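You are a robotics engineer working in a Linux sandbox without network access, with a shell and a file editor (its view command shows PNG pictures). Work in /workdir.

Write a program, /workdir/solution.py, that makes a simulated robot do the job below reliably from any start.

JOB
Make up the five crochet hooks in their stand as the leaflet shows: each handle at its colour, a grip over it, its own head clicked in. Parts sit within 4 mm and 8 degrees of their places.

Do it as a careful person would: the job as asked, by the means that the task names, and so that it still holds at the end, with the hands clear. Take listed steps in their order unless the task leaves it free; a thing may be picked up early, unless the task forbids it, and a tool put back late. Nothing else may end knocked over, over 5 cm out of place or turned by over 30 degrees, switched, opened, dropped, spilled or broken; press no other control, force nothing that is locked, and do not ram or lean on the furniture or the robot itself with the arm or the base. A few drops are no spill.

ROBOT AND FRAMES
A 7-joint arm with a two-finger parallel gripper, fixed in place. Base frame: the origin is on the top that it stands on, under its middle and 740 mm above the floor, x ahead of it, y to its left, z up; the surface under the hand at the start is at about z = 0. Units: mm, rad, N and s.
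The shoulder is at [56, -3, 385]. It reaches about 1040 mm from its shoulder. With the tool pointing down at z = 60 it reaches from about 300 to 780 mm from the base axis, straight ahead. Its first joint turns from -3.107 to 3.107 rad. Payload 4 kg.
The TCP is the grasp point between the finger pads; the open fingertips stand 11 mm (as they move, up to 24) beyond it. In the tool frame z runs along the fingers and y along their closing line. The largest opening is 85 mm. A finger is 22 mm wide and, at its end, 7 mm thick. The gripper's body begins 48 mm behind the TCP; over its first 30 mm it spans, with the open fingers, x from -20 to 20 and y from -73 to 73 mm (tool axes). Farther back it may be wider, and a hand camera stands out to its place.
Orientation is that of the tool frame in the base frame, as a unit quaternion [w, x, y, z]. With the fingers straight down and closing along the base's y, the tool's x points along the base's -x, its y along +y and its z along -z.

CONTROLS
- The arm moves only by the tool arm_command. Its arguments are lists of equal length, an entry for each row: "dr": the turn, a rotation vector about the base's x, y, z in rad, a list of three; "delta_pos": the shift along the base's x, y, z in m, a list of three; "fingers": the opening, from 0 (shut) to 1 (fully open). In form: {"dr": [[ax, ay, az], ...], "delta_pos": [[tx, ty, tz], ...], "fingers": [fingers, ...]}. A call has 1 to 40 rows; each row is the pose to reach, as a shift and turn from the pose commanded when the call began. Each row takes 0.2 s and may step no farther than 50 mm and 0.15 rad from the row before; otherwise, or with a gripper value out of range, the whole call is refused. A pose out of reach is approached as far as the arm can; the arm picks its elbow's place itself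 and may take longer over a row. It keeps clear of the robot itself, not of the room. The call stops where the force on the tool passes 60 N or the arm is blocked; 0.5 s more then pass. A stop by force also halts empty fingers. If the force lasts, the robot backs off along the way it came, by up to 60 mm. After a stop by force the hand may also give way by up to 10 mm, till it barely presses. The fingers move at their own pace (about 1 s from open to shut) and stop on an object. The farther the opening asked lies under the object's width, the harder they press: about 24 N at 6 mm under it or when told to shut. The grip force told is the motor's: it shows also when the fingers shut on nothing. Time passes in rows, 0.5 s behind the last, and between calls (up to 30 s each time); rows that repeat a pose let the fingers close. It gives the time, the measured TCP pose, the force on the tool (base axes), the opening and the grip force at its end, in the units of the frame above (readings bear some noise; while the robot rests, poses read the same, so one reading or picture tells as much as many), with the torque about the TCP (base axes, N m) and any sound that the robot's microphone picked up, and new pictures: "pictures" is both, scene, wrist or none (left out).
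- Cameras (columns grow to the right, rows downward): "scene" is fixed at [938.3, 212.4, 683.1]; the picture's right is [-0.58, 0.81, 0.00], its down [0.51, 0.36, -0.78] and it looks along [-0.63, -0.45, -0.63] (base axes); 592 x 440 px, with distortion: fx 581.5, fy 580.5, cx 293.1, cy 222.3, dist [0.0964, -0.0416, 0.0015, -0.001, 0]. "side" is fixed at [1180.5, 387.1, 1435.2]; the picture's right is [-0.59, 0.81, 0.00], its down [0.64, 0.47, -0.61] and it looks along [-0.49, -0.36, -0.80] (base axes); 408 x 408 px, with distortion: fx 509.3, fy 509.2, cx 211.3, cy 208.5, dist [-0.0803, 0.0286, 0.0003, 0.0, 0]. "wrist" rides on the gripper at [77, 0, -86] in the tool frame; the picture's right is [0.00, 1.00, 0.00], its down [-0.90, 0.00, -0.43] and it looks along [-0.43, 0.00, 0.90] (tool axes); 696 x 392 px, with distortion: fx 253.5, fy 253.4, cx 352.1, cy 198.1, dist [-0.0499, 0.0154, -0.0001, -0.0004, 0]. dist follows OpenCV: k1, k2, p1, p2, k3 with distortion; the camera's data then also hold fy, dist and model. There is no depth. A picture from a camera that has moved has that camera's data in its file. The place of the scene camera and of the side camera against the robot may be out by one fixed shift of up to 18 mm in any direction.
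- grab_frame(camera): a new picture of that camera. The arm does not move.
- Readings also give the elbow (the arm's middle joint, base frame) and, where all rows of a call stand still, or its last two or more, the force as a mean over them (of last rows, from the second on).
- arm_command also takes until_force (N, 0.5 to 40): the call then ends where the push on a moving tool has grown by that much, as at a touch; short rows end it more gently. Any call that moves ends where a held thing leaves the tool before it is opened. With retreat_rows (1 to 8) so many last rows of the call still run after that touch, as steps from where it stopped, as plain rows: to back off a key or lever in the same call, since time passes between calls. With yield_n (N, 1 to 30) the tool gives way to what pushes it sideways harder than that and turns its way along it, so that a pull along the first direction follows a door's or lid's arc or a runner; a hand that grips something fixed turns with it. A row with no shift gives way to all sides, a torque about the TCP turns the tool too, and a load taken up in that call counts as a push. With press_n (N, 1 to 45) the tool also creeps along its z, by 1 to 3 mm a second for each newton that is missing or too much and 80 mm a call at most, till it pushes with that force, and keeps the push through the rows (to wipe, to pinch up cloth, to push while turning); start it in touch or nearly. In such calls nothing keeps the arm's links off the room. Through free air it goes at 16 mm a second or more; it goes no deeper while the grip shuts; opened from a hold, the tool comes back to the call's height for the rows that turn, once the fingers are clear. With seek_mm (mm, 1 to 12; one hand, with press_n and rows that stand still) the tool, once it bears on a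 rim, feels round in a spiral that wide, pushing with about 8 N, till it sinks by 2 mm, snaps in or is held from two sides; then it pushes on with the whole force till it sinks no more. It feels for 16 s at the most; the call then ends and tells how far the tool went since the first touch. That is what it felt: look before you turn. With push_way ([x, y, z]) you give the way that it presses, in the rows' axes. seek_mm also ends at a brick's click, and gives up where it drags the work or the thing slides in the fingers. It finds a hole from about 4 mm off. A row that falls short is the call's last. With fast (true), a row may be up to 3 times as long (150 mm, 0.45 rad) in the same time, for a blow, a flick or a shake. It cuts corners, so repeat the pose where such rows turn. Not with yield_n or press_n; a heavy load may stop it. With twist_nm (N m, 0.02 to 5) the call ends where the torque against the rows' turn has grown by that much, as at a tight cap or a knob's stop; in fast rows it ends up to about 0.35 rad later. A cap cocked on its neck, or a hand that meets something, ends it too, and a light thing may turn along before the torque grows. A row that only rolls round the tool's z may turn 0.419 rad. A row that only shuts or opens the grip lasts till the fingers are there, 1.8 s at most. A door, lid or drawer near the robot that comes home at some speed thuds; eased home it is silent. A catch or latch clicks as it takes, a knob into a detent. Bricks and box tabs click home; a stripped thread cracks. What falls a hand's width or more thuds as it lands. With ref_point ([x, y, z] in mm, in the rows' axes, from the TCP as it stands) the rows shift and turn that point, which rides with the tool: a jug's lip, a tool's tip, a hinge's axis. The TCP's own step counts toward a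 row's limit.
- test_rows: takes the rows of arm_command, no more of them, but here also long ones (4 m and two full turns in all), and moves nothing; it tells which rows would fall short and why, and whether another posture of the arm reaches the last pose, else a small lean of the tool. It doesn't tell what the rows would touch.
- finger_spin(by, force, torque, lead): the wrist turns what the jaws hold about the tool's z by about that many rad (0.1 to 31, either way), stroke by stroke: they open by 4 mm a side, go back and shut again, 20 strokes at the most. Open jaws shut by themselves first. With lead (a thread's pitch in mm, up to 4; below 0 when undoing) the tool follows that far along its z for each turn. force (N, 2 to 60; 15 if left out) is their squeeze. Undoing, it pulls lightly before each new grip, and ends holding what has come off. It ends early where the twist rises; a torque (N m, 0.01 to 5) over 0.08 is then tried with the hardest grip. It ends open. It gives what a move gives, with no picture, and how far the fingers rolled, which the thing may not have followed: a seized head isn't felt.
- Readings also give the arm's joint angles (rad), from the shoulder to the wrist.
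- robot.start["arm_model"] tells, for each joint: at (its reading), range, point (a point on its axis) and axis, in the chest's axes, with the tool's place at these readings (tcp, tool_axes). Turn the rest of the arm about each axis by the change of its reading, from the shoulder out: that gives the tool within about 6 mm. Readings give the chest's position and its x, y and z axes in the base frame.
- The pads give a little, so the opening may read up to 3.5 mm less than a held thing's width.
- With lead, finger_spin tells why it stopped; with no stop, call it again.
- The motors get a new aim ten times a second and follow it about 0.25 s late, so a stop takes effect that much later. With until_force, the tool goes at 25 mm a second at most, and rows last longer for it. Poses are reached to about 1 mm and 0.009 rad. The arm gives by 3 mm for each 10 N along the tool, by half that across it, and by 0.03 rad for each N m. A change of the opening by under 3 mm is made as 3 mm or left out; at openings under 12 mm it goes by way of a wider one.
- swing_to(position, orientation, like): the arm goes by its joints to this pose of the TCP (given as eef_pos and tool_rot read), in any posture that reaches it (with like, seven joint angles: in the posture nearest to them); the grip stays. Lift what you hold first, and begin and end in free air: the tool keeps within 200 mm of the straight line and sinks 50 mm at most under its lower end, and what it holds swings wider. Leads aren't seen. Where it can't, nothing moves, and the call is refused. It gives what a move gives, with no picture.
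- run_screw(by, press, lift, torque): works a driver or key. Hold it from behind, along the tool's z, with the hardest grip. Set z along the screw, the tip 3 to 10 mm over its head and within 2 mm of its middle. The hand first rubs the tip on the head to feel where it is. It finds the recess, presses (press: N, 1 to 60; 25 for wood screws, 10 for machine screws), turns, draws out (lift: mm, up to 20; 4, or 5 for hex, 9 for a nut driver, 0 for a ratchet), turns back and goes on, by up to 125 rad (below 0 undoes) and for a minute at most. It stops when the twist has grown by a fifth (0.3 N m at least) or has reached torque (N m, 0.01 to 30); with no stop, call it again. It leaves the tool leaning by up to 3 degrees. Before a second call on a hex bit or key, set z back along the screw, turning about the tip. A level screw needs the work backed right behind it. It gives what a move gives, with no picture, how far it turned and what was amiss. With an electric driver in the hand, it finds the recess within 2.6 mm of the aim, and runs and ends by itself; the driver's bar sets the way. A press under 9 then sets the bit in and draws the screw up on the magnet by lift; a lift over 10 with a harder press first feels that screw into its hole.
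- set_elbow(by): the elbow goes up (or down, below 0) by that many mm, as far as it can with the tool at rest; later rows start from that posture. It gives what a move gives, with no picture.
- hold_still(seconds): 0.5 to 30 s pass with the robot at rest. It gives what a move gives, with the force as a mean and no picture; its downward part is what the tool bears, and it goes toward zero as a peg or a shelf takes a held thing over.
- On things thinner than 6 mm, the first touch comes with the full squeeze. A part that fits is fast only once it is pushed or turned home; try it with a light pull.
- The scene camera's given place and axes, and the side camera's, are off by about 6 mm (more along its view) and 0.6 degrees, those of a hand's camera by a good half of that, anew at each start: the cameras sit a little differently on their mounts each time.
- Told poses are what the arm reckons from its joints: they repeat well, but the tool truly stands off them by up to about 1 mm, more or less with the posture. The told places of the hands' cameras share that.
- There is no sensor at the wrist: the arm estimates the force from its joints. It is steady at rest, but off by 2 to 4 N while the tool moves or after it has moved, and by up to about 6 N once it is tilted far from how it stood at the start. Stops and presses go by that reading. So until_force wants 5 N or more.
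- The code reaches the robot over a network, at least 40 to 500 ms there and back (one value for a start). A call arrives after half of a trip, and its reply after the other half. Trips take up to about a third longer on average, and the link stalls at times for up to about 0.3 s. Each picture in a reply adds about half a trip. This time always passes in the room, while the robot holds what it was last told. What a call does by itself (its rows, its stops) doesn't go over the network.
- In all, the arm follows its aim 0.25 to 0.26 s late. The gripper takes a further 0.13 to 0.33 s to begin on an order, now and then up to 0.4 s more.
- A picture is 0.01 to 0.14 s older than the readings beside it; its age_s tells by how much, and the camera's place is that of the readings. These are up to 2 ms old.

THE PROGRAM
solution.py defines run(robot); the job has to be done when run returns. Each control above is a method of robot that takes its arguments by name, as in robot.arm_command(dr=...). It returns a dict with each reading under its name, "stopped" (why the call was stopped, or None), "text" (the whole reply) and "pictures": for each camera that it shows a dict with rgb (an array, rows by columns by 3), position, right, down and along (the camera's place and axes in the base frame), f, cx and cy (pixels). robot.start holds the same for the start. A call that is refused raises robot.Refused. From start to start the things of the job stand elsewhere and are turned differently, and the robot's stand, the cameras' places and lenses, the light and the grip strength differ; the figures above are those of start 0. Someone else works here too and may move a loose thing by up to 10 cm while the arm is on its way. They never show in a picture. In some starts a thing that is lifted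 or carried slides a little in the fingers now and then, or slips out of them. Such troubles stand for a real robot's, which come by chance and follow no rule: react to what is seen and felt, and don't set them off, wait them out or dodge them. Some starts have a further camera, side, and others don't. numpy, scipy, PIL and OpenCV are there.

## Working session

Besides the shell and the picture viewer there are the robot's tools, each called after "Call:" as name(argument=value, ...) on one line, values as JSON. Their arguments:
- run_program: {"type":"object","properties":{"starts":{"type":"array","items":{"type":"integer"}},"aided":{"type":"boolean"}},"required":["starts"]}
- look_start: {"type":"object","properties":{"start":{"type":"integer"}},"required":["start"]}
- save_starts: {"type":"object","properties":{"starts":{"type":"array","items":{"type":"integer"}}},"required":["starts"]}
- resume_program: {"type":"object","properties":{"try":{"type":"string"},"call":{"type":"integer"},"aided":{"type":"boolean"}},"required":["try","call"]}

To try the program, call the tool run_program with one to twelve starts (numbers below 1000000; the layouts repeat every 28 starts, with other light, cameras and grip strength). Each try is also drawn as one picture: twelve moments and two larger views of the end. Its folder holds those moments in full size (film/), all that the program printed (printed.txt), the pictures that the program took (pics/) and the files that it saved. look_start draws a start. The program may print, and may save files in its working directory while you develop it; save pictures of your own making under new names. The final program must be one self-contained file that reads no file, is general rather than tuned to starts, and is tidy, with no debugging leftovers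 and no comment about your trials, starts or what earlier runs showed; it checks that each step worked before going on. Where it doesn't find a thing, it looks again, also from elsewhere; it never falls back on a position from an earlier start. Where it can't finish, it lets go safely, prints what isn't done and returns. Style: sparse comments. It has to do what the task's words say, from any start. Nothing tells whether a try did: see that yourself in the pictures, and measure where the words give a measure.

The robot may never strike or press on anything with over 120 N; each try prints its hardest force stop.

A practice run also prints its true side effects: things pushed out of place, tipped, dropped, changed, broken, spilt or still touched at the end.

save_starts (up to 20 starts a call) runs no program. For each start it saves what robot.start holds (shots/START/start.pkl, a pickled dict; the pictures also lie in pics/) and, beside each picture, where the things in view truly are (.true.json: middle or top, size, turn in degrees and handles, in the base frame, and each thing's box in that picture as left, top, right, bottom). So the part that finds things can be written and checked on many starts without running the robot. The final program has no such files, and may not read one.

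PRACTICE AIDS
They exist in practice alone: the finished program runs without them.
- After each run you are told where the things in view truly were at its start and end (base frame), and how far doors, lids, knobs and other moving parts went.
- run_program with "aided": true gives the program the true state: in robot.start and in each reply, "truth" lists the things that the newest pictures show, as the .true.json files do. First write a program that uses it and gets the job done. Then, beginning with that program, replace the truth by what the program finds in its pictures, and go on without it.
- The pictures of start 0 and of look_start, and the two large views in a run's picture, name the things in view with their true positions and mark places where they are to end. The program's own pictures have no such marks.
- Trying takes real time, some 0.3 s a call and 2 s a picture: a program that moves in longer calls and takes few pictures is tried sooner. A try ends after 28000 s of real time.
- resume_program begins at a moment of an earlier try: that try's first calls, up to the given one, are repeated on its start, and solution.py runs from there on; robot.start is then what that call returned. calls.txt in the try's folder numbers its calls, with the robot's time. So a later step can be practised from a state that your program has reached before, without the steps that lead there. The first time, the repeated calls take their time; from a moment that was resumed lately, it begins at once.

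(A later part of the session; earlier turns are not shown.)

View /workdir/v/scene0.png

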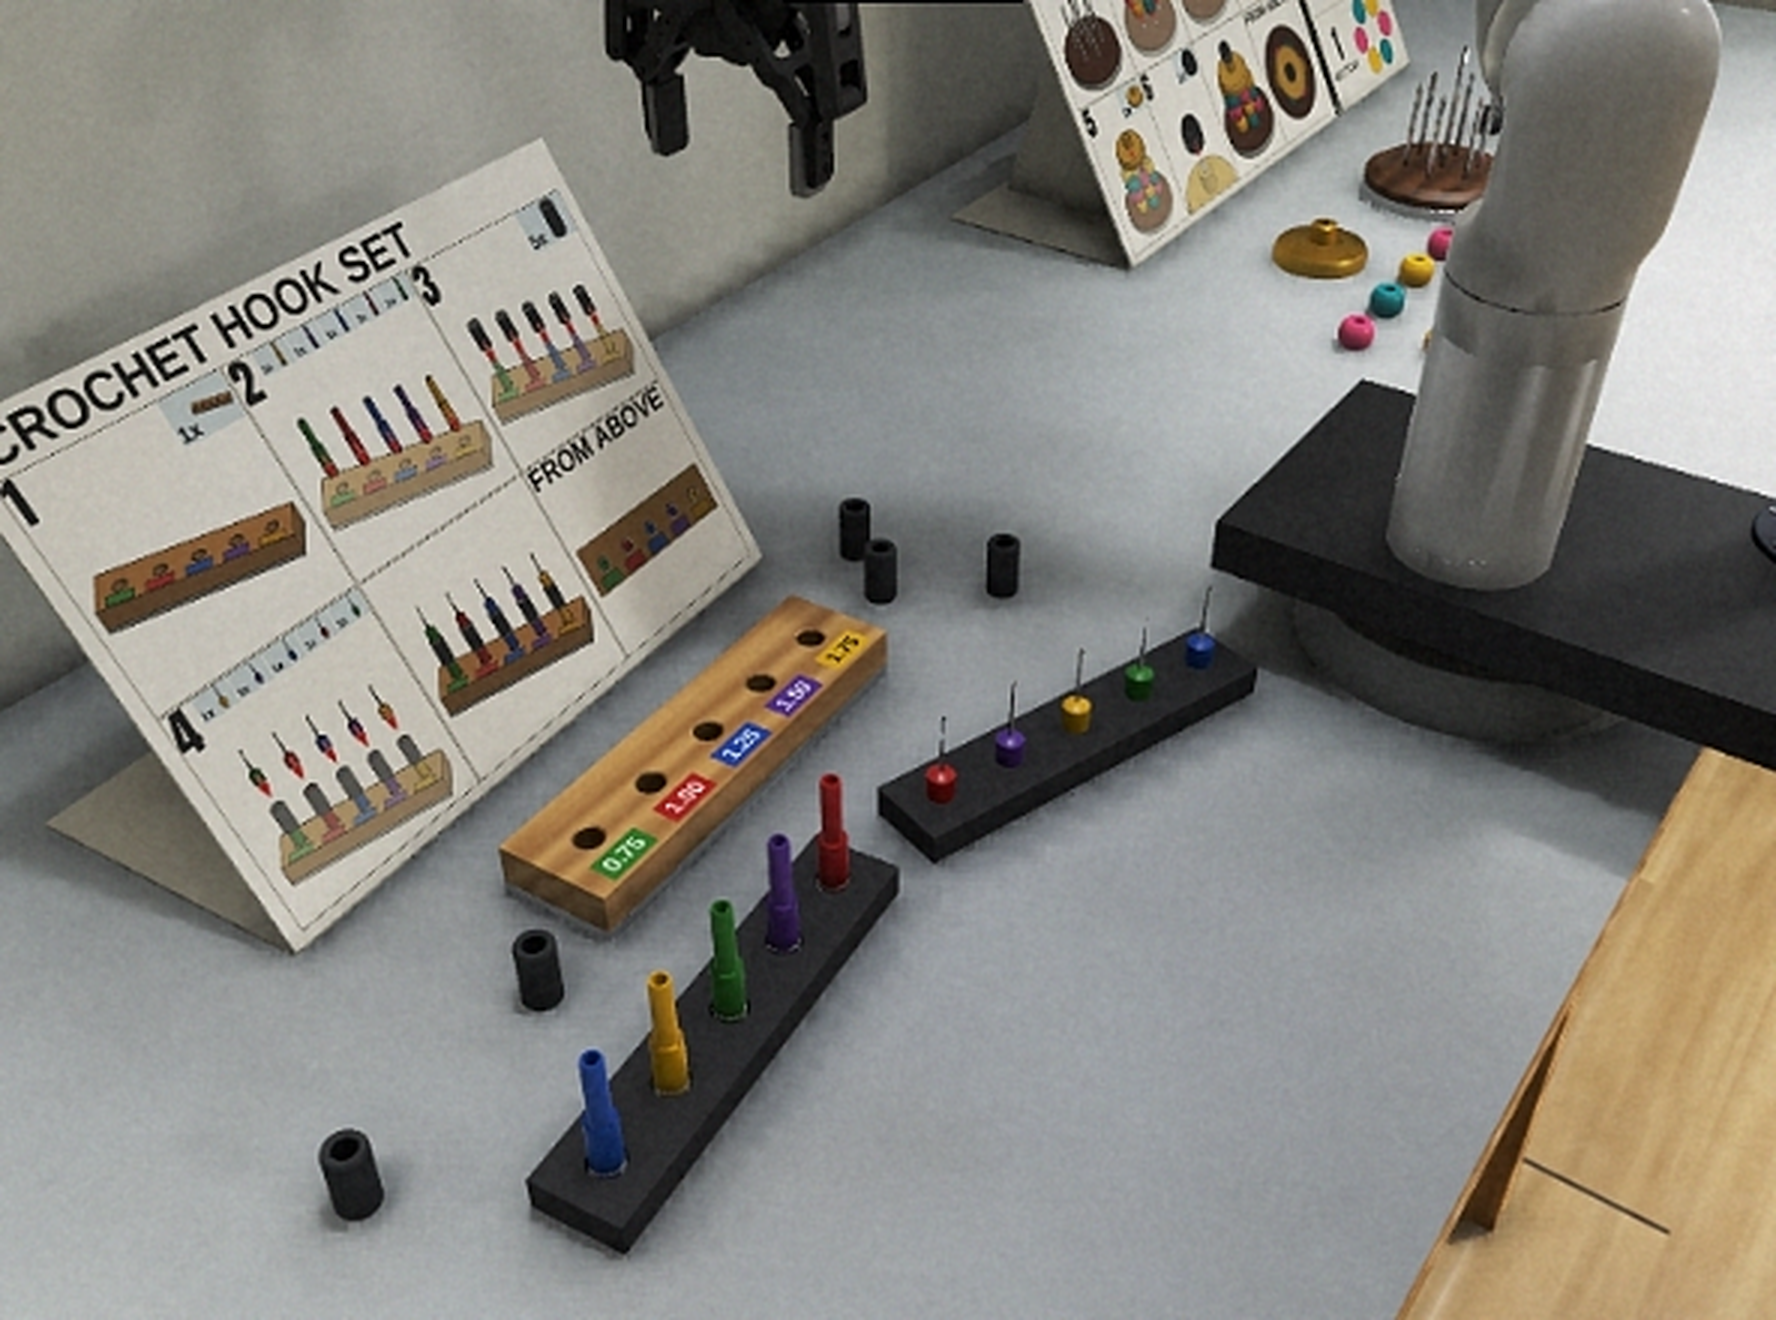

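View /workdir/v/wrist0.png

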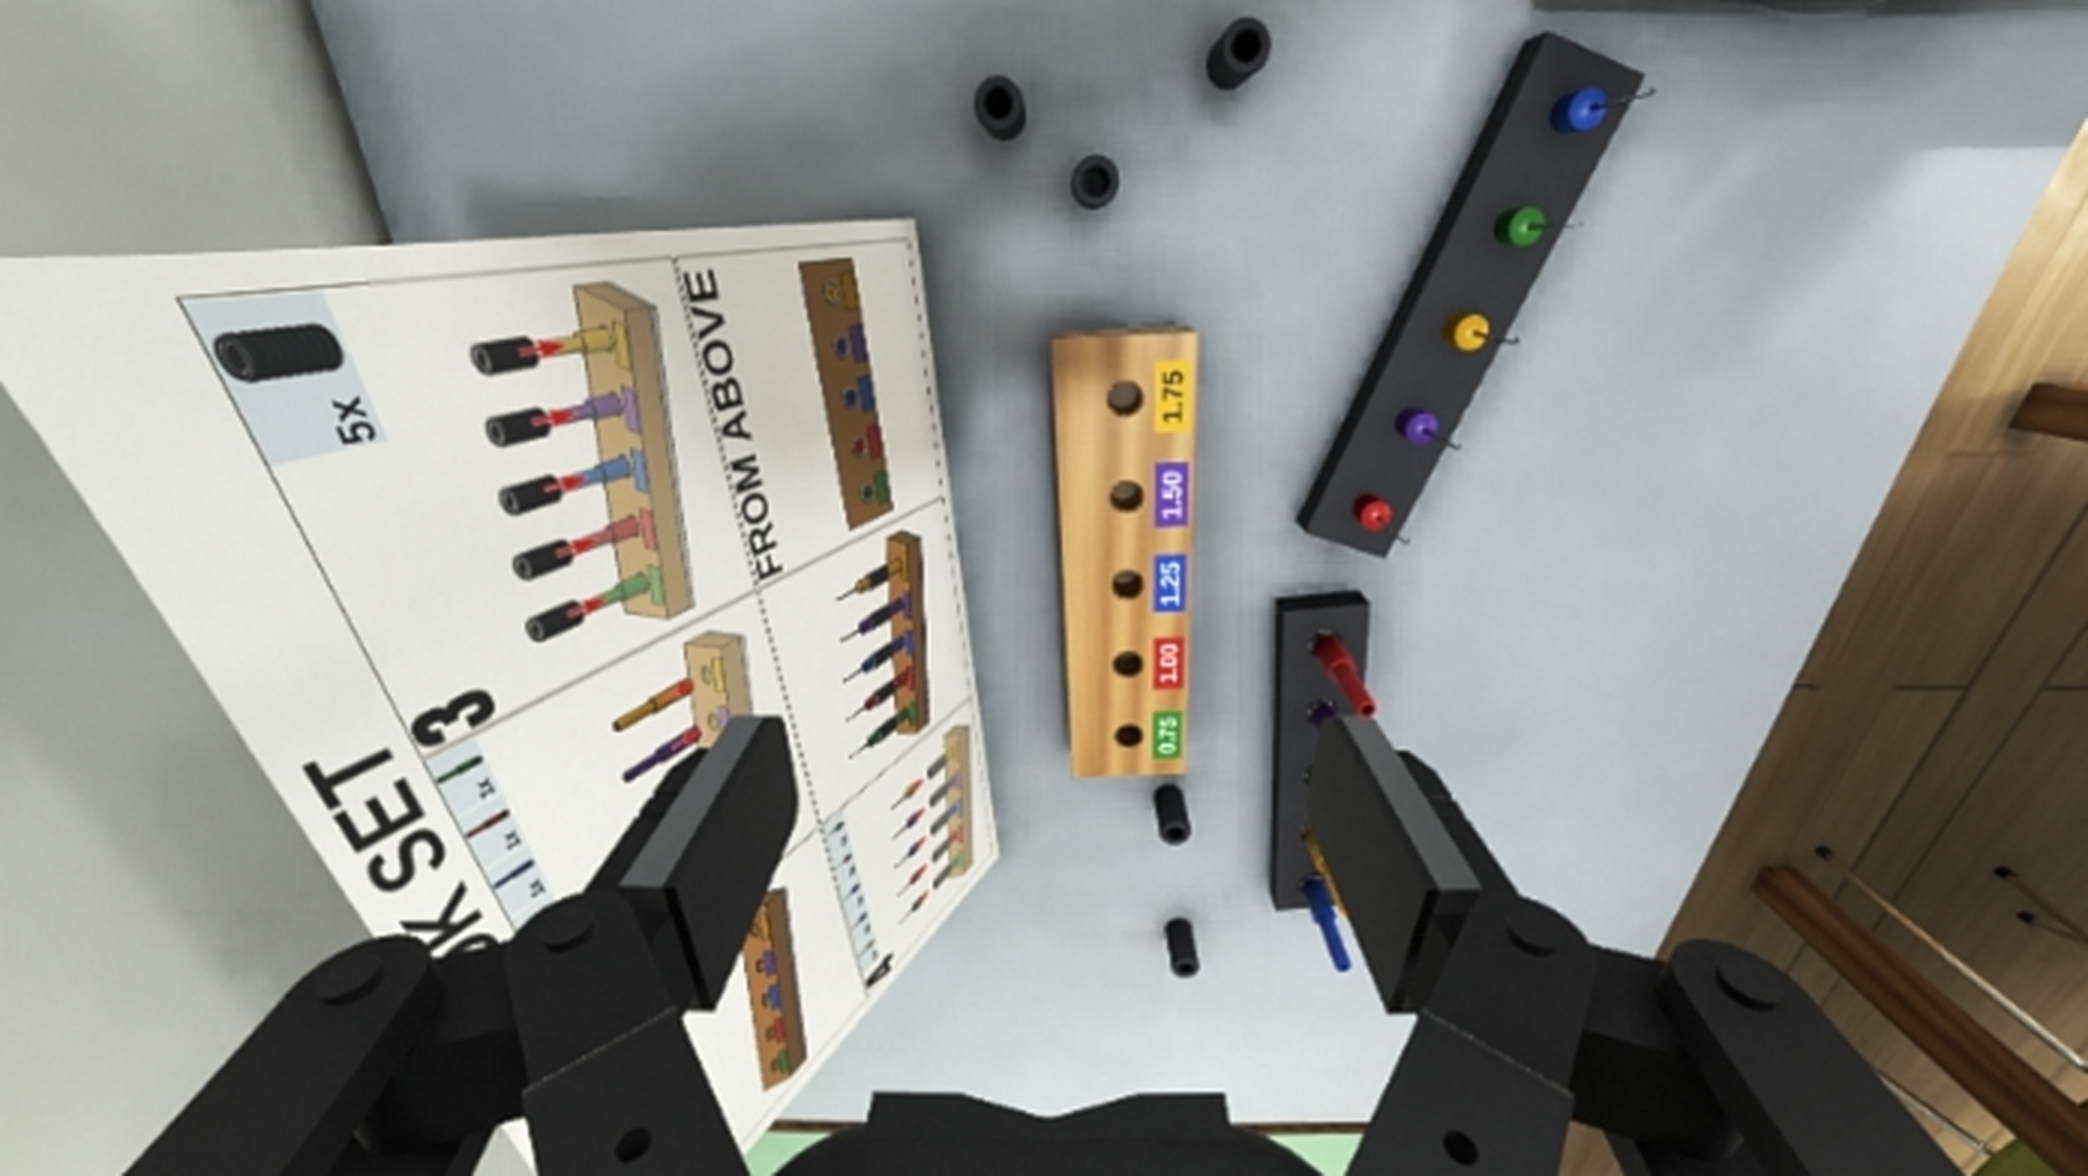

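```bash
cd /workdir; python3 - <<'E'
from PIL import Image, ImageDraw
for g in range(3):
    ids=list(range(g*9+1,g*9+10))
    M=Image.new('RGB',(592*3,440*3))
    for k,i in enumerate(ids):
        im=Image.open(f'shots/{i}/pics/000_scene.png').convert('RGB').resize((592,440))
        ImageDraw.Draw(im).text((5,5),str(i),fill=(255,0,0),font_size=24)
        M.paste(im,((k%3)*592,(k//3)*440))
    M.save(f'v/m{g}.png')
E
```

```text
(no output)
```

View /workdir/v/m0.png

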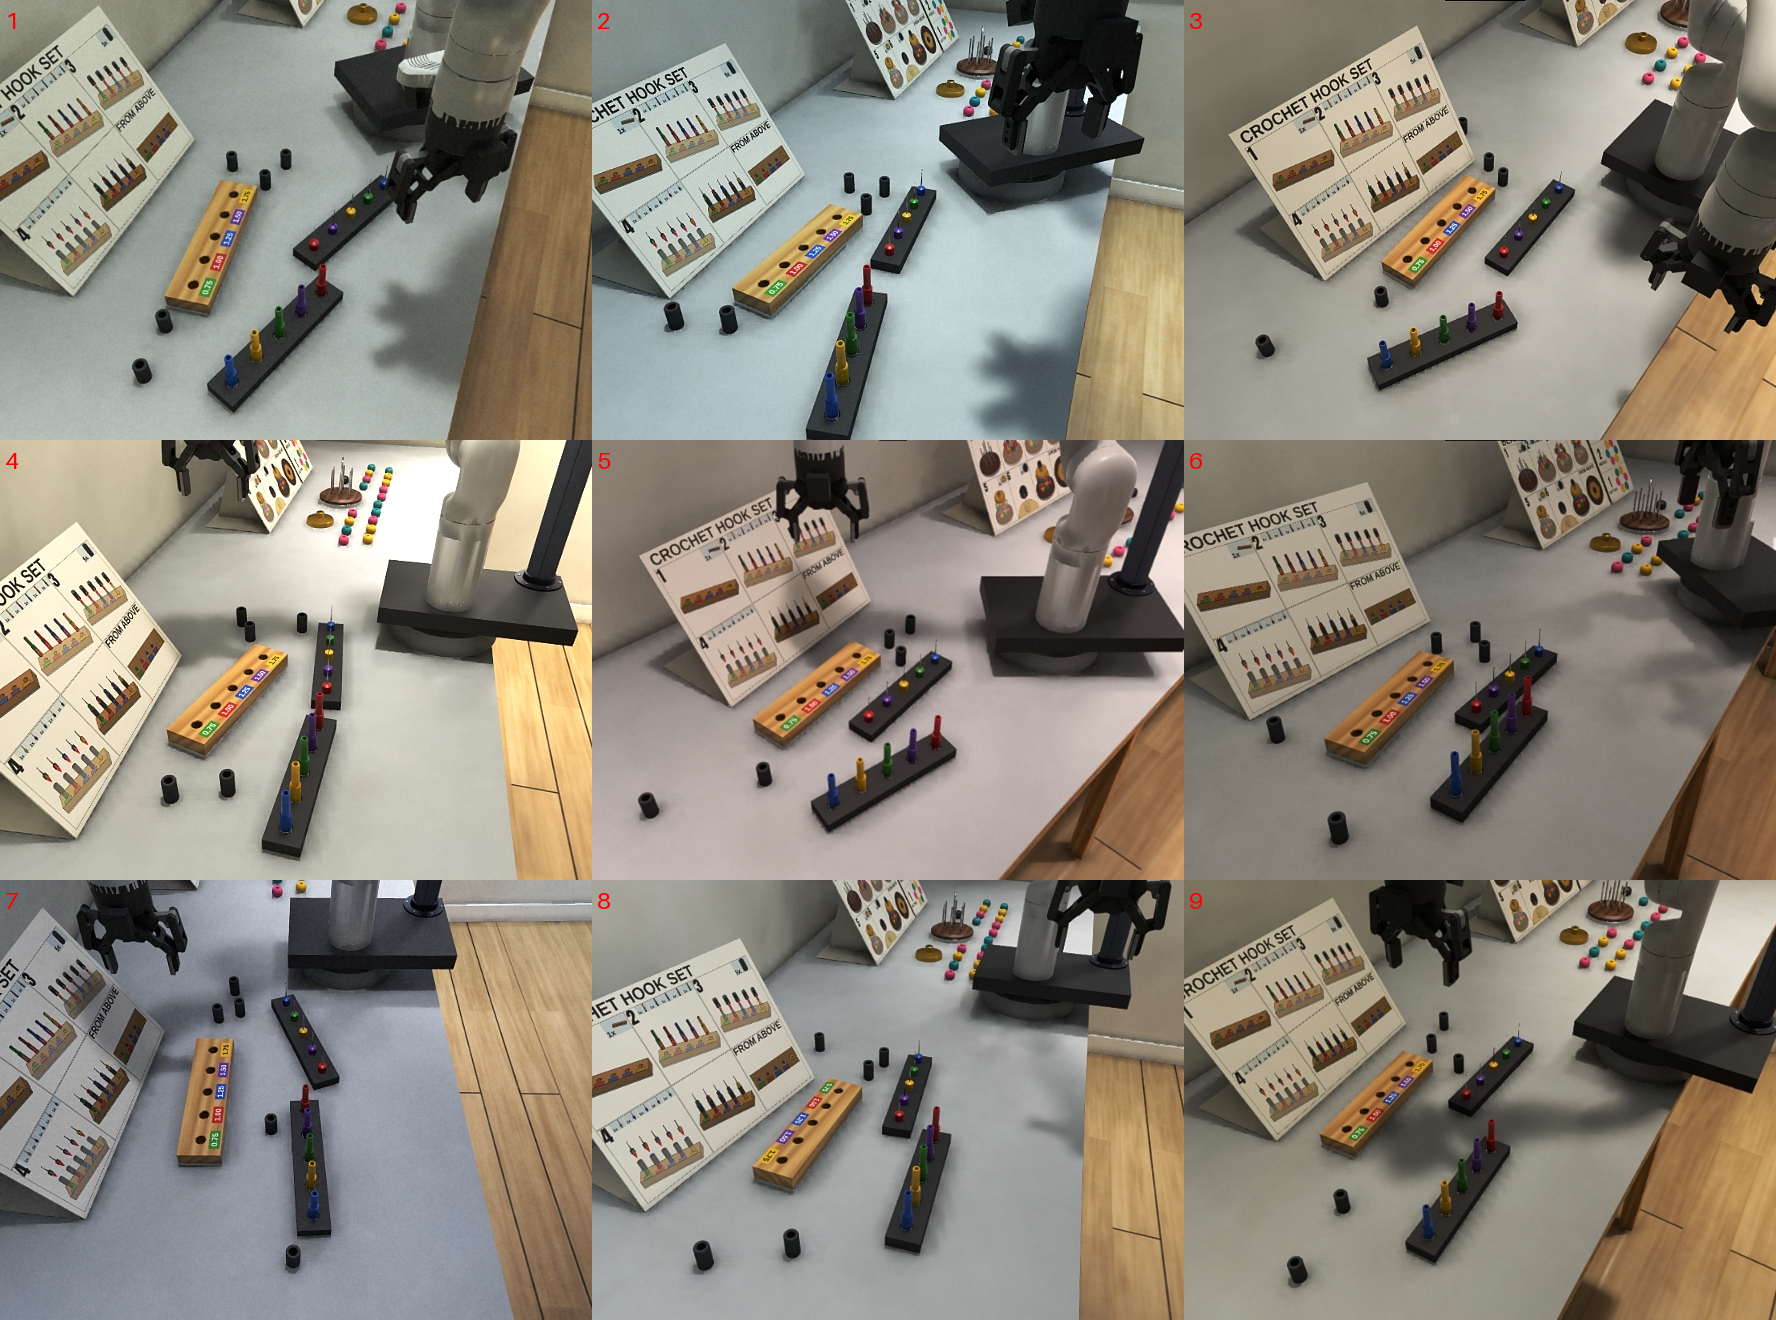

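View /workdir/v/m1.png

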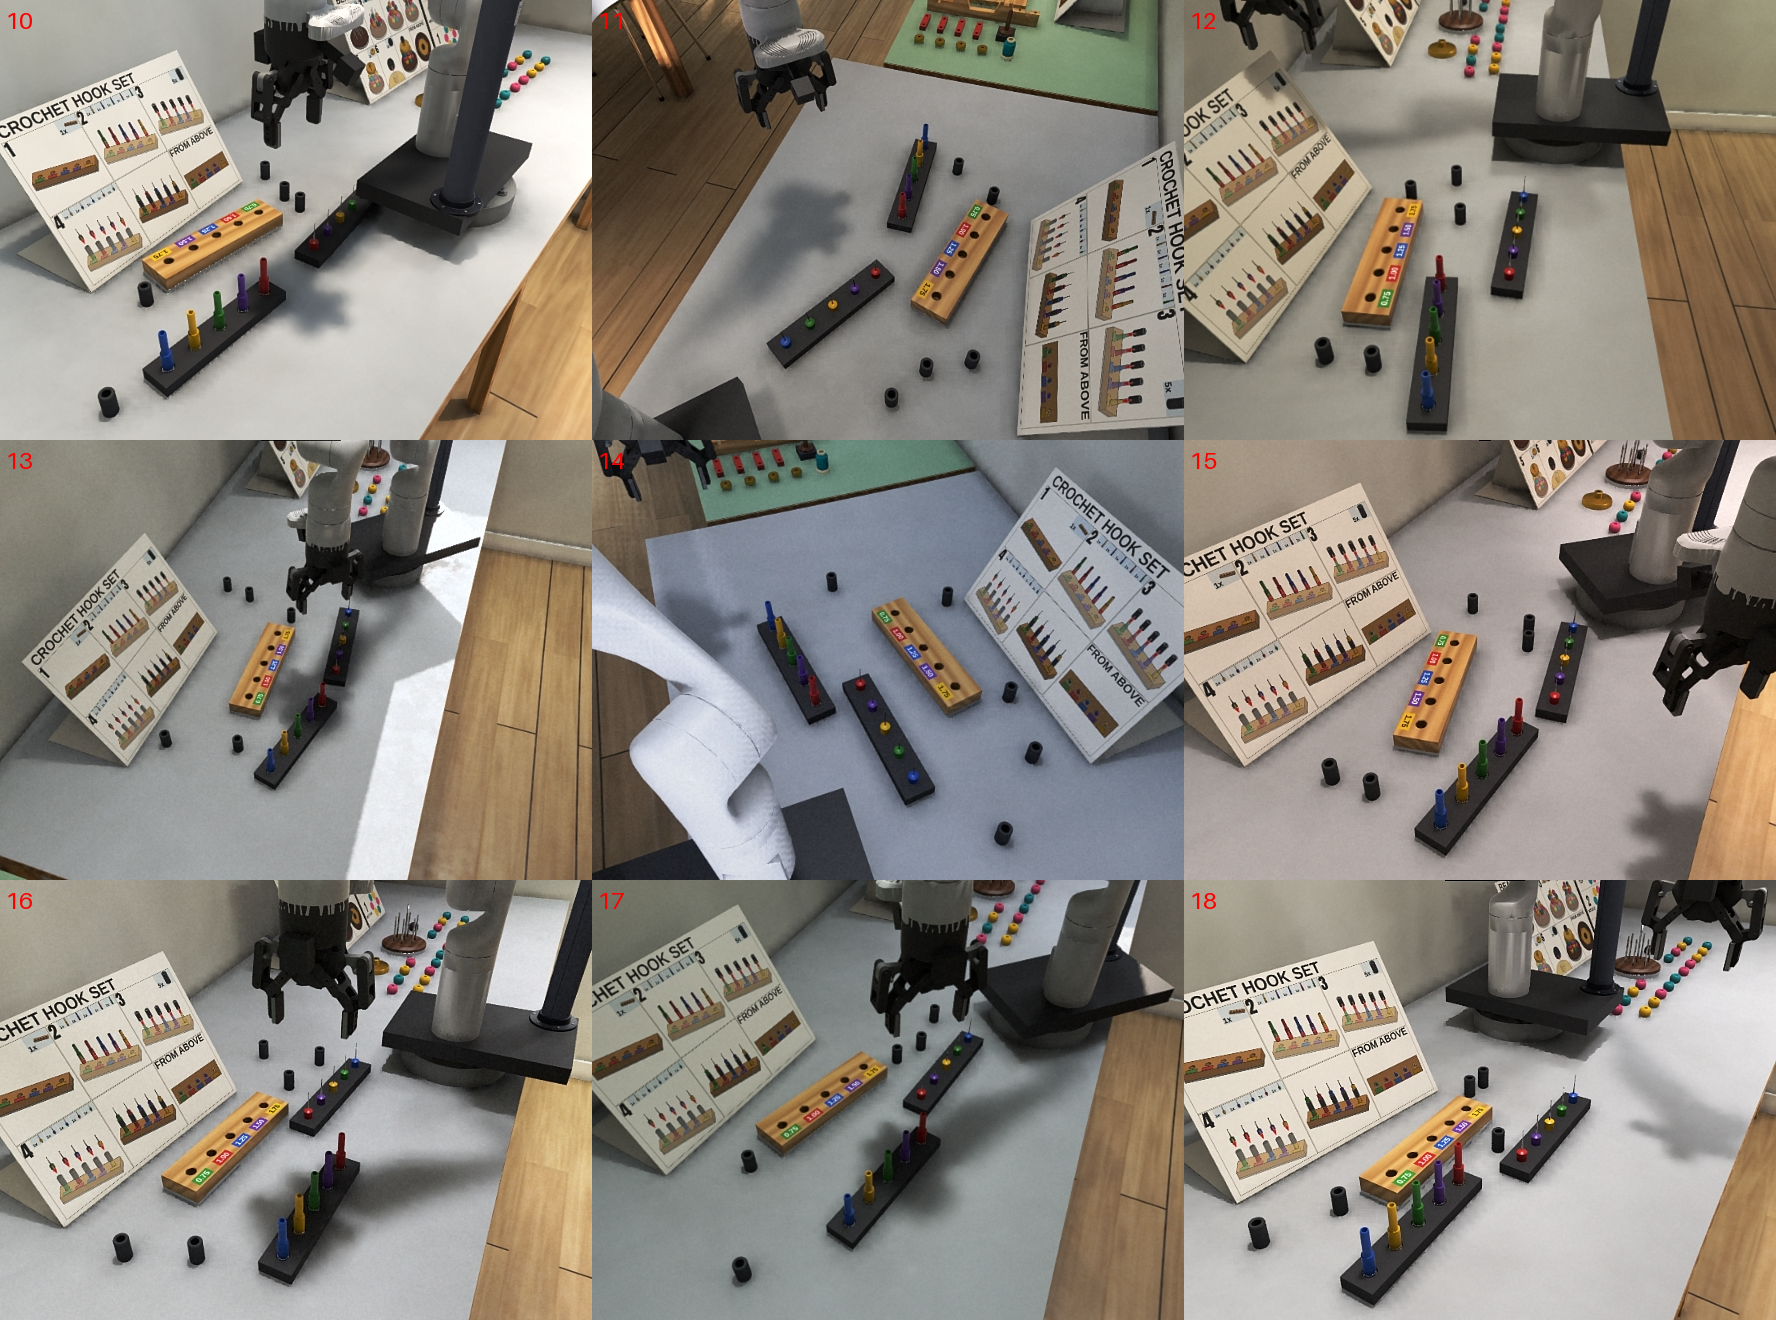

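View /workdir/v/m2.png

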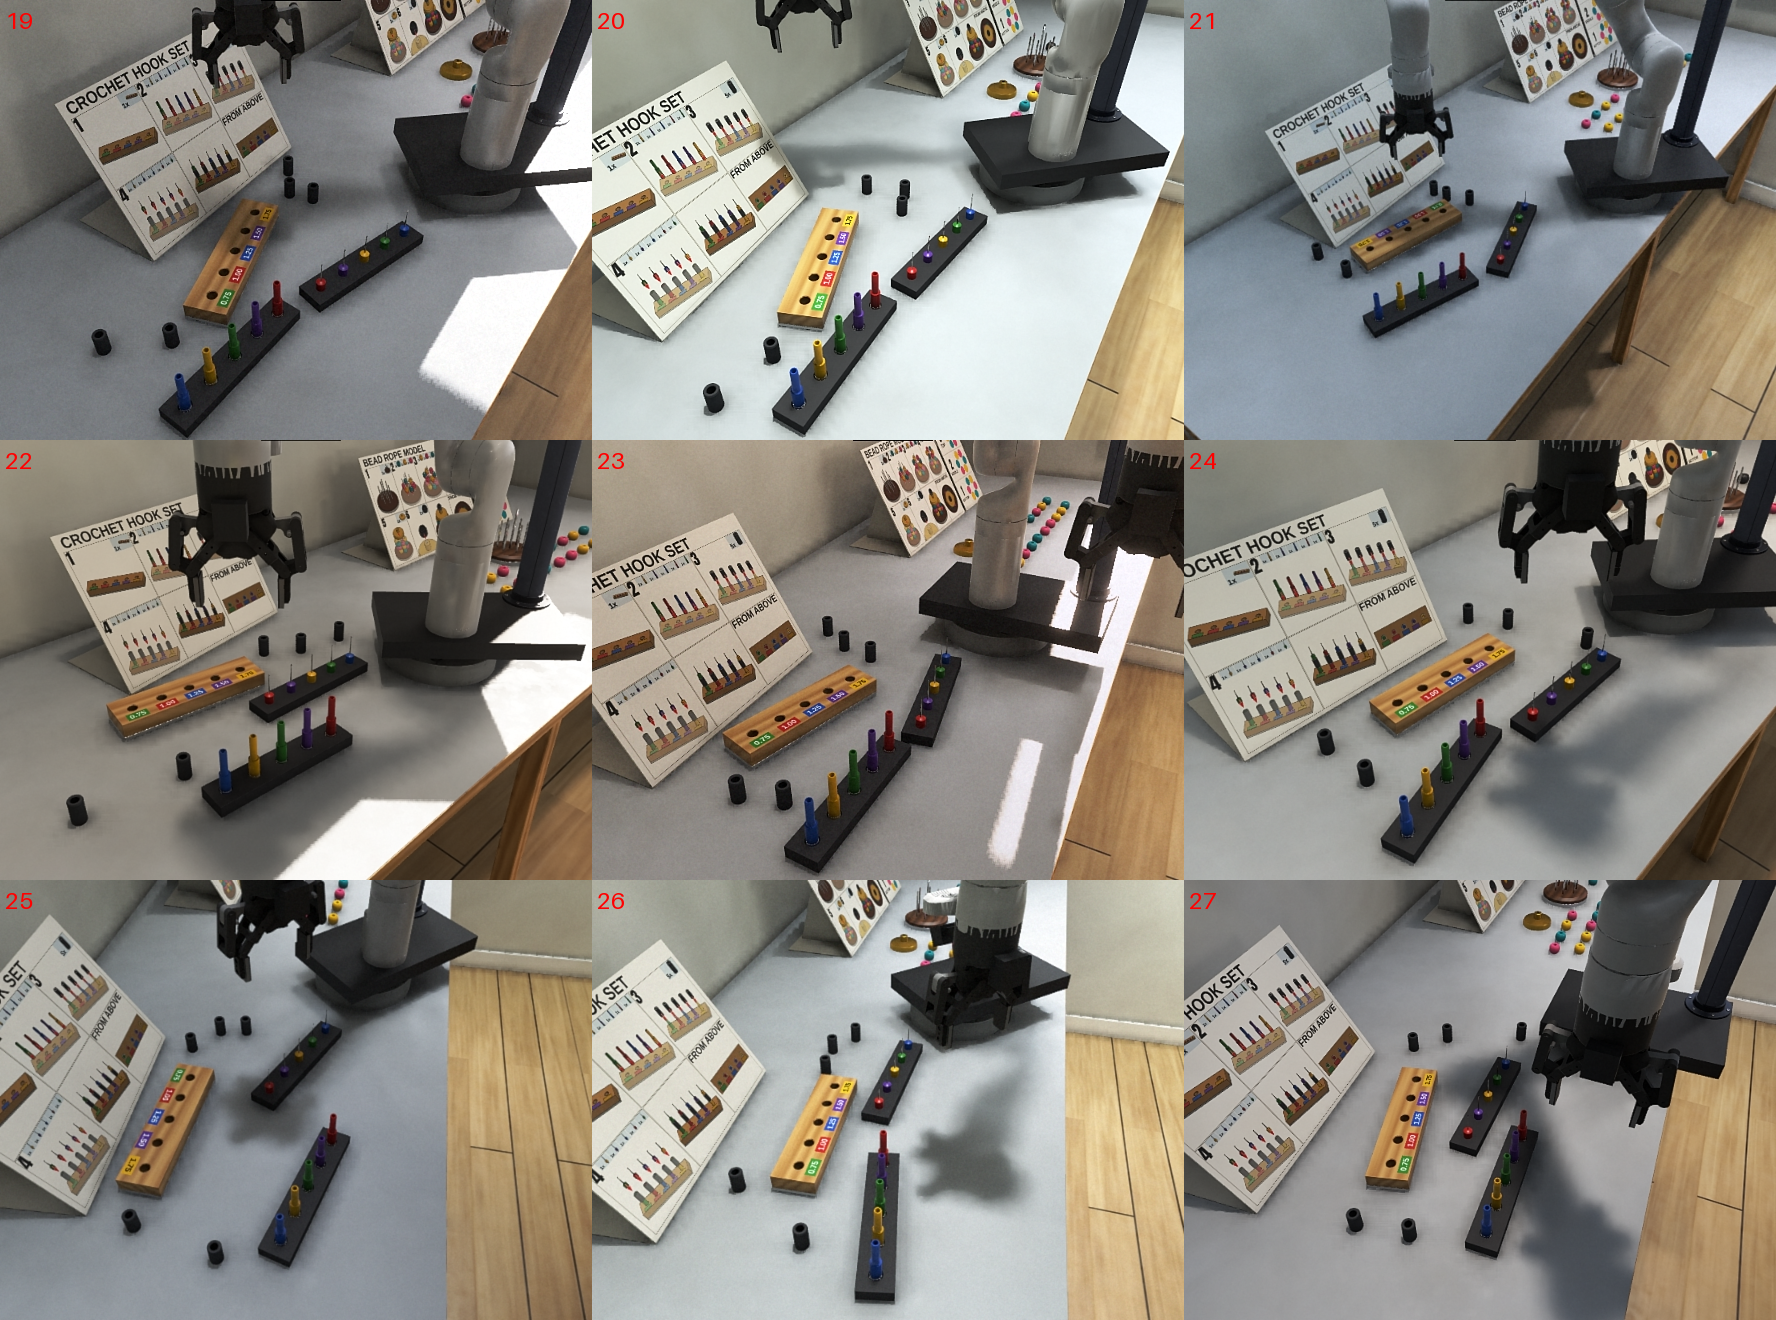

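```bash
cd /workdir; cat > tr.py <<'E'
import json,pickle,numpy as np
def truth(i):
    T={}
    for c in ['scene','wrist','side']:
        try: d=json.load(open(f'/workdir/shots/{i}/pics/000_{c}.true.json'))
        except: continue
        for t in d['things']: T[(t['name'],tuple(t['centre']))]=t
    return list(T.values())
def start(i): return pickle.load(open(f'/workdir/shots/{i}/start.pkl','rb'))
E
python3 - <<'E'
from tr import *
for i in range(28):
    T=truth(i); s=start(i)
    ax=np.array(s['arm_model']['point'][0])[:2]+np.array(s['chest position'][:2])
    def R(k): return sorted(int(np.linalg.norm(np.array(t['centre'][:2])-ax)) for t in T if k in t['name'])
    st=[t for t in T if 'stand' in t['name']][0]
    print(i,len(T),ax.round(),s['chest position'][2],'stand',R('stand'),st['yaw'],'grip',R('grip'),'hand',R('handle')[::4],'head',R('head')[::4], s['pictures']['wrist']['rgb'].shape,s['pictures']['wrist']['f'], (s['pictures']['wrist']['position']-s['eef_pos']).round(1), list(s['pictures']))
E
python3 -c "import matplotlib; print(matplotlib.__version__)"; pip list 2>/dev/null
```

```text
0 16 [60.  0.] 384.7 stand [449] -177.0 grip [278, 354, 386, 573, 686] hand [415, 592] head [148, 334] (392, 696, 3) 253.5 [-76.7  -0.1  86.3] ['scene', 'wrist', 'side']
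1 16 [60. -0.] 384.8 stand [524] 144.0 grip [307, 368, 408, 680, 754] hand [500, 696] head [229, 424] (392, 696, 3) 253.5 [-76.8   0.   86.7] ['scene', 'wrist', 'side']
2 16 [60. -0.] 384.7 stand [494] 129.0 grip [294, 340, 365, 655, 716] hand [485, 665] head [228, 375] (392, 696, 3) 253.5 [-76.7  -0.2  86.7] ['scene', 'wrist', 'side']
3 16 [60.  0.] 384.5 stand [465] -175.0 grip [335, 372, 466, 609, 809] hand [458, 654] head [222, 374] (392, 696, 3) 253.5 [-77.1  -0.1  86.6] ['scene', 'wrist', 'side']
4 16 [60.  0.] 384.7 stand [448] 165.0 grip [286, 390, 417, 555, 623] hand [379, 562] head [226, 304] (392, 696, 3) 253.5 [-76.4  -0.1  86.6] ['scene', 'wrist', 'side']
5 16 [60.  0.] 384.8 stand [466] 142.0 grip [292, 302, 326, 610, 779] hand [354, 552] head [239, 410] (392, 696, 3) 253.5 [-77.1   0.   86.8] ['scene', 'wrist', 'side']
6 16 [60.  0.] 384.7 stand [721] -127.0 grip [512, 520, 594, 907, 912] hand [574, 770] head [439, 628] (392, 696, 3) 253.5 [-76.8  -0.2  86.6] ['scene', 'wrist', 'side']
7 16 [60.  0.] 384.8 stand [458] -179.0 grip [256, 266, 313, 457, 676] hand [414, 608] head [180, 312] (392, 696, 3) 253.5 [-76.8   0.1  86.5] ['scene', 'wrist', 'side']
8 16 [60.  0.] 384.8 stand [682] -5.0 grip [431, 487, 529, 882, 966] hand [583, 780] head [388, 567] (392, 696, 3) 253.5 [-77.    0.   86.8] ['scene', 'wrist', 'side']
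9 16 [60.  0.] 384.8 stand [535] -175.0 grip [375, 434, 438, 663, 767] hand [407, 598] head [254, 379] (392, 696, 3) 253.5 [-76.7  -0.1  86.7] ['scene', 'wrist', 'side']
10 16 [60.  0.] 384.8 stand [491] 82.0 grip [299, 321, 363, 648, 784] hand [497, 697] head [170, 355] (392, 696, 3) 253.5 [-77.2   0.   86.7] ['scene', 'wrist', 'side']
11 16 [60.  0.] 384.8 stand [579] 120.0 grip [330, 400, 477, 740, 760] hand [573, 764] head [233, 431] (392, 696, 3) 253.5 [-76.9   0.   86.4] ['scene', 'wrist', 'side']
12 16 [60.  0.] 384.9 stand [466] 179.0 grip [236, 305, 336, 627, 654] hand [472, 658] head [210, 408] (392, 696, 3) 253.5 [-76.9   0.4  86.6] ['scene', 'wrist', 'side']
13 16 [60. -0.] 384.6 stand [503] 138.0 grip [341, 411, 465, 701, 788] hand [521, 720] head [231, 420] (392, 696, 3) 253.5 [-76.5  -0.2  86.8] ['scene', 'wrist', 'side']
14 16 [60. -0.] 384.8 stand [478] -170.0 grip [340, 449, 500, 614, 636] hand [304, 481] head [255, 353] (392, 696, 3) 253.5 [-76.9  -0.2  86.4] ['scene', 'wrist', 'side']
15 16 [60.  0.] 384.9 stand [470] -30.0 grip [248, 269, 349, 666, 697] hand [444, 643] head [178, 350] (392, 696, 3) 253.5 [-76.6  -0.2  86.7] ['scene', 'wrist', 'side']
16 16 [60.  0.] 385.0 stand [498] 173.0 grip [271, 337, 396, 664, 736] hand [398, 595] head [195, 346] (392, 696, 3) 253.5 [-76.8  -0.3  86.7] ['scene', 'wrist', 'side']
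17 16 [60. -0.] 384.8 stand [533] 117.0 grip [266, 301, 360, 706, 805] hand [449, 649] head [204, 375] (392, 696, 3) 253.5 [-76.8   0.1  86.3] ['scene', 'wrist', 'side']
18 16 [60.  0.] 384.7 stand [495] 180.0 grip [259, 297, 462, 665, 761] hand [577, 767] head [359, 515] (392, 696, 3) 253.5 [-77.   -0.1  86.8] ['scene', 'wrist', 'side']
19 16 [60.  0.] 384.7 stand [490] 156.0 grip [317, 363, 374, 643, 735] hand [488, 685] head [202, 402] (392, 696, 3) 253.5 [-77.    0.   86.4] ['scene', 'wrist', 'side']
20 16 [60.  0.] 384.7 stand [502] 157.0 grip [291, 308, 370, 656, 756] hand [487, 682] head [205, 399] (392, 696, 3) 253.5 [-76.5   0.1  86.7] ['scene', 'wrist', 'side']
21 16 [60.  0.] 384.8 stand [561] -57.0 grip [399, 459, 493, 717, 770] hand [505, 704] head [268, 409] (392, 696, 3) 253.5 [-77.    0.2  86.6] ['scene', 'wrist', 'side']
22 16 [60.  0.] 384.9 stand [483] 127.0 grip [233, 286, 357, 537, 693] hand [314, 514] head [182, 355] (392, 696, 3) 253.5 [-76.5   0.   86.8] ['scene', 'wrist', 'side']
23 16 [60.  0.] 384.8 stand [429] 164.0 grip [249, 295, 334, 570, 605] hand [409, 610] head [144, 335] (392, 696, 3) 253.5 [-77.    0.   86.6] ['scene', 'wrist', 'side']
24 16 [60. -0.] 384.7 stand [475] 132.0 grip [188, 315, 395, 673, 699] hand [498, 689] head [213, 414] (392, 696, 3) 253.5 [-76.8   0.   86.4] ['scene', 'wrist', 'side']
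25 16 [60.  0.] 384.8 stand [571] -46.0 grip [322, 373, 441, 707, 732] hand [456, 655] head [198, 397] (392, 696, 3) 253.5 [-76.6   0.4  86.7] ['scene', 'wrist', 'side']
26 16 [60.  0.] 385.0 stand [482] 138.0 grip [270, 328, 367, 648, 671] hand [494, 684] head [191, 373] (392, 696, 3) 253.5 [-76.6   0.   86.3] ['scene', 'wrist', 'side']
27 16 [60. -0.] 384.8 stand [451] -165.0 grip [182, 339, 407, 567, 616] hand [309, 502] head [217, 373] (392, 696, 3) 253.5 [-76.7   0.   86.8] ['scene', 'wrist', 'side']Traceback (most recent call last):
  File "<string>", line 1, in <module>
    import matplotlib; print(matplotlib.__version__)
    ^^^^^^^^^^^^^^^^^
ModuleNotFoundError: No module named 'matplotlib'
```

```bash
cd /workdir; cat > lib0.py <<'E'
import numpy as np, cv2, pickle, time
from scipy.spatial.transform import Rotation as Rot
def qmat(q): return Rot.from_quat([q[1],q[2],q[3],q[0]]).as_matrix()
def matq(R):
    q=Rot.from_matrix(R).as_quat(); return [q[3],q[0],q[1],q[2]]
def frame(head, tilt=0.0):
    # head: direction of tool -x when upright; tilt>0: fingers lean toward head
    R0=np.array([[-1,0,0],[0,1,0],[0,0,-1.]])
    return Rot.from_euler('z',head).as_matrix()@Rot.from_euler('y',-tilt).as_matrix()@R0
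class Arm:
    def __init__(s,robot):
        s.r=robot; s.last=robot.start; s.f=1.0
    @property
    def p(s): return np.array(s.last['eef_pos'],float)
    @property
    def R(s): return qmat(s.last['tool_rot'])
    def rows(s,p,R,step=45,turn=0.14):
        d=np.array(p,float)-s.p; w=Rot.from_matrix(R@s.R.T).as_rotvec()
        n=int(max(1,np.ceil(np.linalg.norm(d)/step),np.ceil(np.linalg.norm(w)/turn)))
        return dict(dr=[(w*(i+1)/n).tolist() for i in range(n)],delta_pos=[(d*(i+1)/n/1000).tolist() for i in range(n)],fingers=[s.f]*n)
    def go(s,p,R=None,step=45,pictures='none',**k):
        R=s.R if R is None else R
        s.last=s.r.arm_command(**s.rows(p,R,step),pictures=pictures,**k)
        print('go',np.round(p,1),'->',s.last['eef_pos'],'rot err',Rot.from_matrix(R@s.R.T).as_rotvec().round(3),s.last['stopped'],s.last['force'],s.last['finger_gap'],s.last['joint angles'],s.last['t'])
        return s.last
    def grip(s,f,n=1,pictures='none'):
        s.f=f
        s.last=s.r.arm_command(dr=[[0,0,0]]*n,delta_pos=[[0,0,0]]*n,fingers=[f]*n,pictures=pictures)
        print('grip',f,s.last['text'].replace('\n',' | '))
        return s.last
E
cat lib0.py > solution.py; cat >> solution.py <<'E'
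def run(robot):
    a=Arm(robot)
    T={}
    for t in robot.start['truth']: T.setdefault(t['name'],[]).append(t)
    print(robot.start['truth'][:2])
    r=a.go([400,-200,330],frame(0),pictures='wrist'); print(r['text']); print({k:v for k,v in r.items() if k not in('pictures','truth')})
    a.go([350,-150,300],frame(-np.pi/2,-0.5),pictures='both')
    a.go([330,-150,250],frame(np.pi*0.9-2*np.pi,0.3),pictures='both')
    a.go([400,-200,330],frame(-np.pi/2))
    h=np.array(T['green hook handle'][0]['centre'])
    hd=np.radians(7-90)
    a.go([h[0],h[1],160],frame(hd),pictures='wrist')
    a.go([h[0],h[1],125],frame(hd),pictures='wrist')
    a.go([h[0],h[1],78],frame(hd),pictures='wrist')
    a.grip(0.0,1,pictures='wrist')
    a.go([h[0],h[1],160],frame(hd),pictures='both')
    print(a.last['truth'])
    a.go([h[0],h[1],79],frame(hd),step=15,until_force=8,pictures='wrist')
    a.grip(0.5)
    a.go([h[0],h[1],200],frame(hd))
    h=np.array(T['purple hook head'][0]['centre'])
    hd=np.radians(-18-90)
    a.go([h[0],h[1],200],frame(hd))
    a.go([h[0],h[1],100],frame(hd),pictures='wrist')
    a.go([h[0],h[1],50],frame(hd),pictures='both')
    a.go([h[0],h[1],200],frame(hd))
    for p,R in [([153,-116,45],frame(-0.9)),([153,-116,45],frame(-0.9,-0.5)),([153,-116,45],frame(-1.57,-0.6)),([900,-300,30],frame(-0.3,0))]:
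        r=robot.test_rows(**a.rows(p,R,step=100,turn=0.4))
        print(r)
E
```

```text
(no output)
```

Call:
run_program(starts=[0], aided=true)

```text
start 0: the program ran to its end; ended at 25 s after 20 calls; force stops 0; side effects: none; picture: runs/004_start0/film.png
truly, at the start (base frame, mm): hook stand middle [387.0, -309.0, 17.0], turned -177.0 degrees; green hook handle middle [531.0, -174.0, 49.0], turned -173.0 degrees; rubber grip middle [699.0, -252.0, 20.0], turned -168.0 degrees; red hook handle middle [432.0, -186.0, 49.0], turned -173.0 degrees; rubber grip middle [566.0, -269.0, 20.0], turned 18.0 degrees; blue hook handle middle [630.0, -163.0, 49.0], turned -173.0 degrees; rubber grip middle [185.0, -332.0, 20.0], turned 68.0 degrees; purple hook handle middle [481.0, -180.0, 49.0], turned -173.0 degrees; rubber grip middle [133.0, -269.0, 20.0], turned 156.0 degrees; yellow hook handle middle [581.0, -169.0, 49.0], turned -173.0 degrees; rubber grip middle [155.0, -375.0, 20.0], turned 159.0 degrees; green hook head middle [201.0, -131.0, 44.0], turned 162.0 degrees; red hook head middle [344.0, -177.0, 44.0], turned 162.0 degrees; blue hook head middle [153.0, -116.0, 44.0], turned 162.0 degrees; purple hook head middle [296.0, -162.0, 44.0], turned 162.0 degrees; yellow hook head middle [249.0, -146.0, 44.0], turned 162.0 degrees
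truly, at the end (base frame, mm): hook stand middle [387.0, -309.0, 17.0], turned -177.0 degrees; green hook handle middle [531.0, -174.0, 49.0], turned -173.0 degrees; rubber grip middle [699.0, -252.0, 20.0], turned -168.0 degrees; red hook handle middle [432.0, -186.0, 49.0], turned -173.0 degrees; rubber grip middle [566.0, -269.0, 20.0], turned 18.0 degrees; blue hook handle middle [630.0, -163.0, 49.0], turned -173.0 degrees; rubber grip middle [185.0, -332.0, 20.0], turned 68.0 degrees; purple hook handle middle [481.0, -180.0, 49.0], turned -173.0 degrees; rubber grip middle [133.0, -269.0, 20.0], turned 156.0 degrees; yellow hook handle middle [581.0, -169.0, 49.0], turned -173.0 degrees; rubber grip middle [155.0, -375.0, 20.0], turned 159.0 degrees; green hook head middle [201.0, -131.0, 44.0], turned 162.0 degrees; red hook head middle [344.0, -177.0, 44.0], turned 162.0 degrees; blue hook head middle [153.0, -116.0, 44.0], turned 162.0 degrees; purple hook head middle [296.0, -162.0, 44.0], turned 162.0 degrees; yellow hook head middle [248.0, -146.0, 44.0], turned 162.0 degrees
 reaches the last pose from here)', 'would fall short': 'row 4, 5, 6, 7 (row 4: joint 7 at its end (1 is at the shoulder); short by 58.0 mm and 0.122 rad; no clear posture reaches the last pose from here)', 'truth': [{'name': 'hook stand', 'centre': [387.0, -309.0, 17.0], 'size': [270.0, 72.0, 34.0], 'yaw': -177.0, 'tilt': 0, 'foot_top_z': [0.0, 34.0]}, {'name': 'green hook handle', 'centre': [531.0, -174.0, 49.0], 'size': [16.0, 16.0, 86.0], 'yaw': -173.0, 'tilt': 0, 'foot_top_z': [6.0, 92.0]}, {'name': 'rubber grip', 'centre': [699.0, -252.0, 20.0], 'size': [21.0, 20.0, 39.0], 'yaw': -168.0, 'tilt': 0, 'foot_top_z': [0.0, 39.0]}, {'name': 'red hook handle', 'centre': [432.0, -186.0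, 49.0], 'size': [16.0, 16.0, 86.0], 'yaw': -173.0, 'tilt': 0, 'foot_top_z': [6.0, 92.0]}, {'name': 'rubber grip', 'centre': [566.0, -269.0, 20.0], 'size': [21.0, 20.0, 39.0], 'yaw': 18.0, 'tilt': 0, 'foot_top_z': [0.0, 39.0]}, {'name': 'blue hook handle', 'centre': [630.0, -163.0, 49.0], 'size': [16.0, 16.0, 86.0], 'yaw': -173.0, 'tilt': 0, 'foot_top_z': [6.0, 92.0]}, {'name': 'rubber grip', 'centre': [185.0, -332.0, 20.0], 'size': [21.0, 20.0, 39.0], 'yaw': 68.0, 'tilt': 0, 'foot_top_z': [0.0, 39.0]}, {'name': 'purple hook handle', 'centre': [481.0, -180.0, 49.0], 'size': [16.0, 16.0, 86.0], 'yaw': -173.0, 'tilt': 0, 'foot_top_z': [6.0, 92.0]}, {'name': 'rubber grip', 'centre': [133.0, -269.0, 20.0], 'size': [21.0, 20.0, 39.0], 'yaw': 156.0, 'tilt': 0, 'foot_top_z': [0.0, 39.0]}, {'name': 'yellow hook handle', 'centre': [581.0, -169.0, 49.0], 'size': [16.0, 16.0, 86.0], 'yaw': -173.0, 'tilt': 0, 'foot_top_z': [6.0, 92.0]}, {'name': 'rubber grip', 'centre': [155.0, -375.0, 20.0], 'size': [21.0, 20.0, 39.0], 'yaw': 159.0, 'tilt': 0, 'foot_top_z': [0.0, 39.0]}, {'name': 'green hook head', 'centre': [201.0, -131.0, 44.0], 'size': [16.0, 16.0, 68.0], 'yaw': 162.0, 'tilt': 0, 'foot_top_z': [10.0, 78.0]}, {'name': 'red hook head', 'centre': [344.0, -177.0, 44.0], 'size': [16.0, 16.0, 68.0], 'yaw': 162.0, 'tilt': 0, 'foot_top_z': [10.0, 78.0]}, {'name': 'blue hook head', 'centre': [153.0, -116.0, 44.0], 'size': [16.0, 16.0, 68.0], 'yaw': 162.0, 'tilt': 0, 'foot_top_z': [10.0, 78.0]}, {'name': 'purple hook head', 'centre': [296.0, -162.0, 44.0], 'size': [16.0, 16.0, 68.0], 'yaw': 162.0, 'tilt': 0, 'foot_top_z': [10.0, 78.0]}, {'name': 'yellow hook head', 'centre': [248.0, -146.0, 44.0], 'size': [16.0, 16.0, 68.0], 'yaw': 162.0, 'tilt': 0, 'foot_top_z': [10.0, 78.0]}], 'pictures':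 {}}
```

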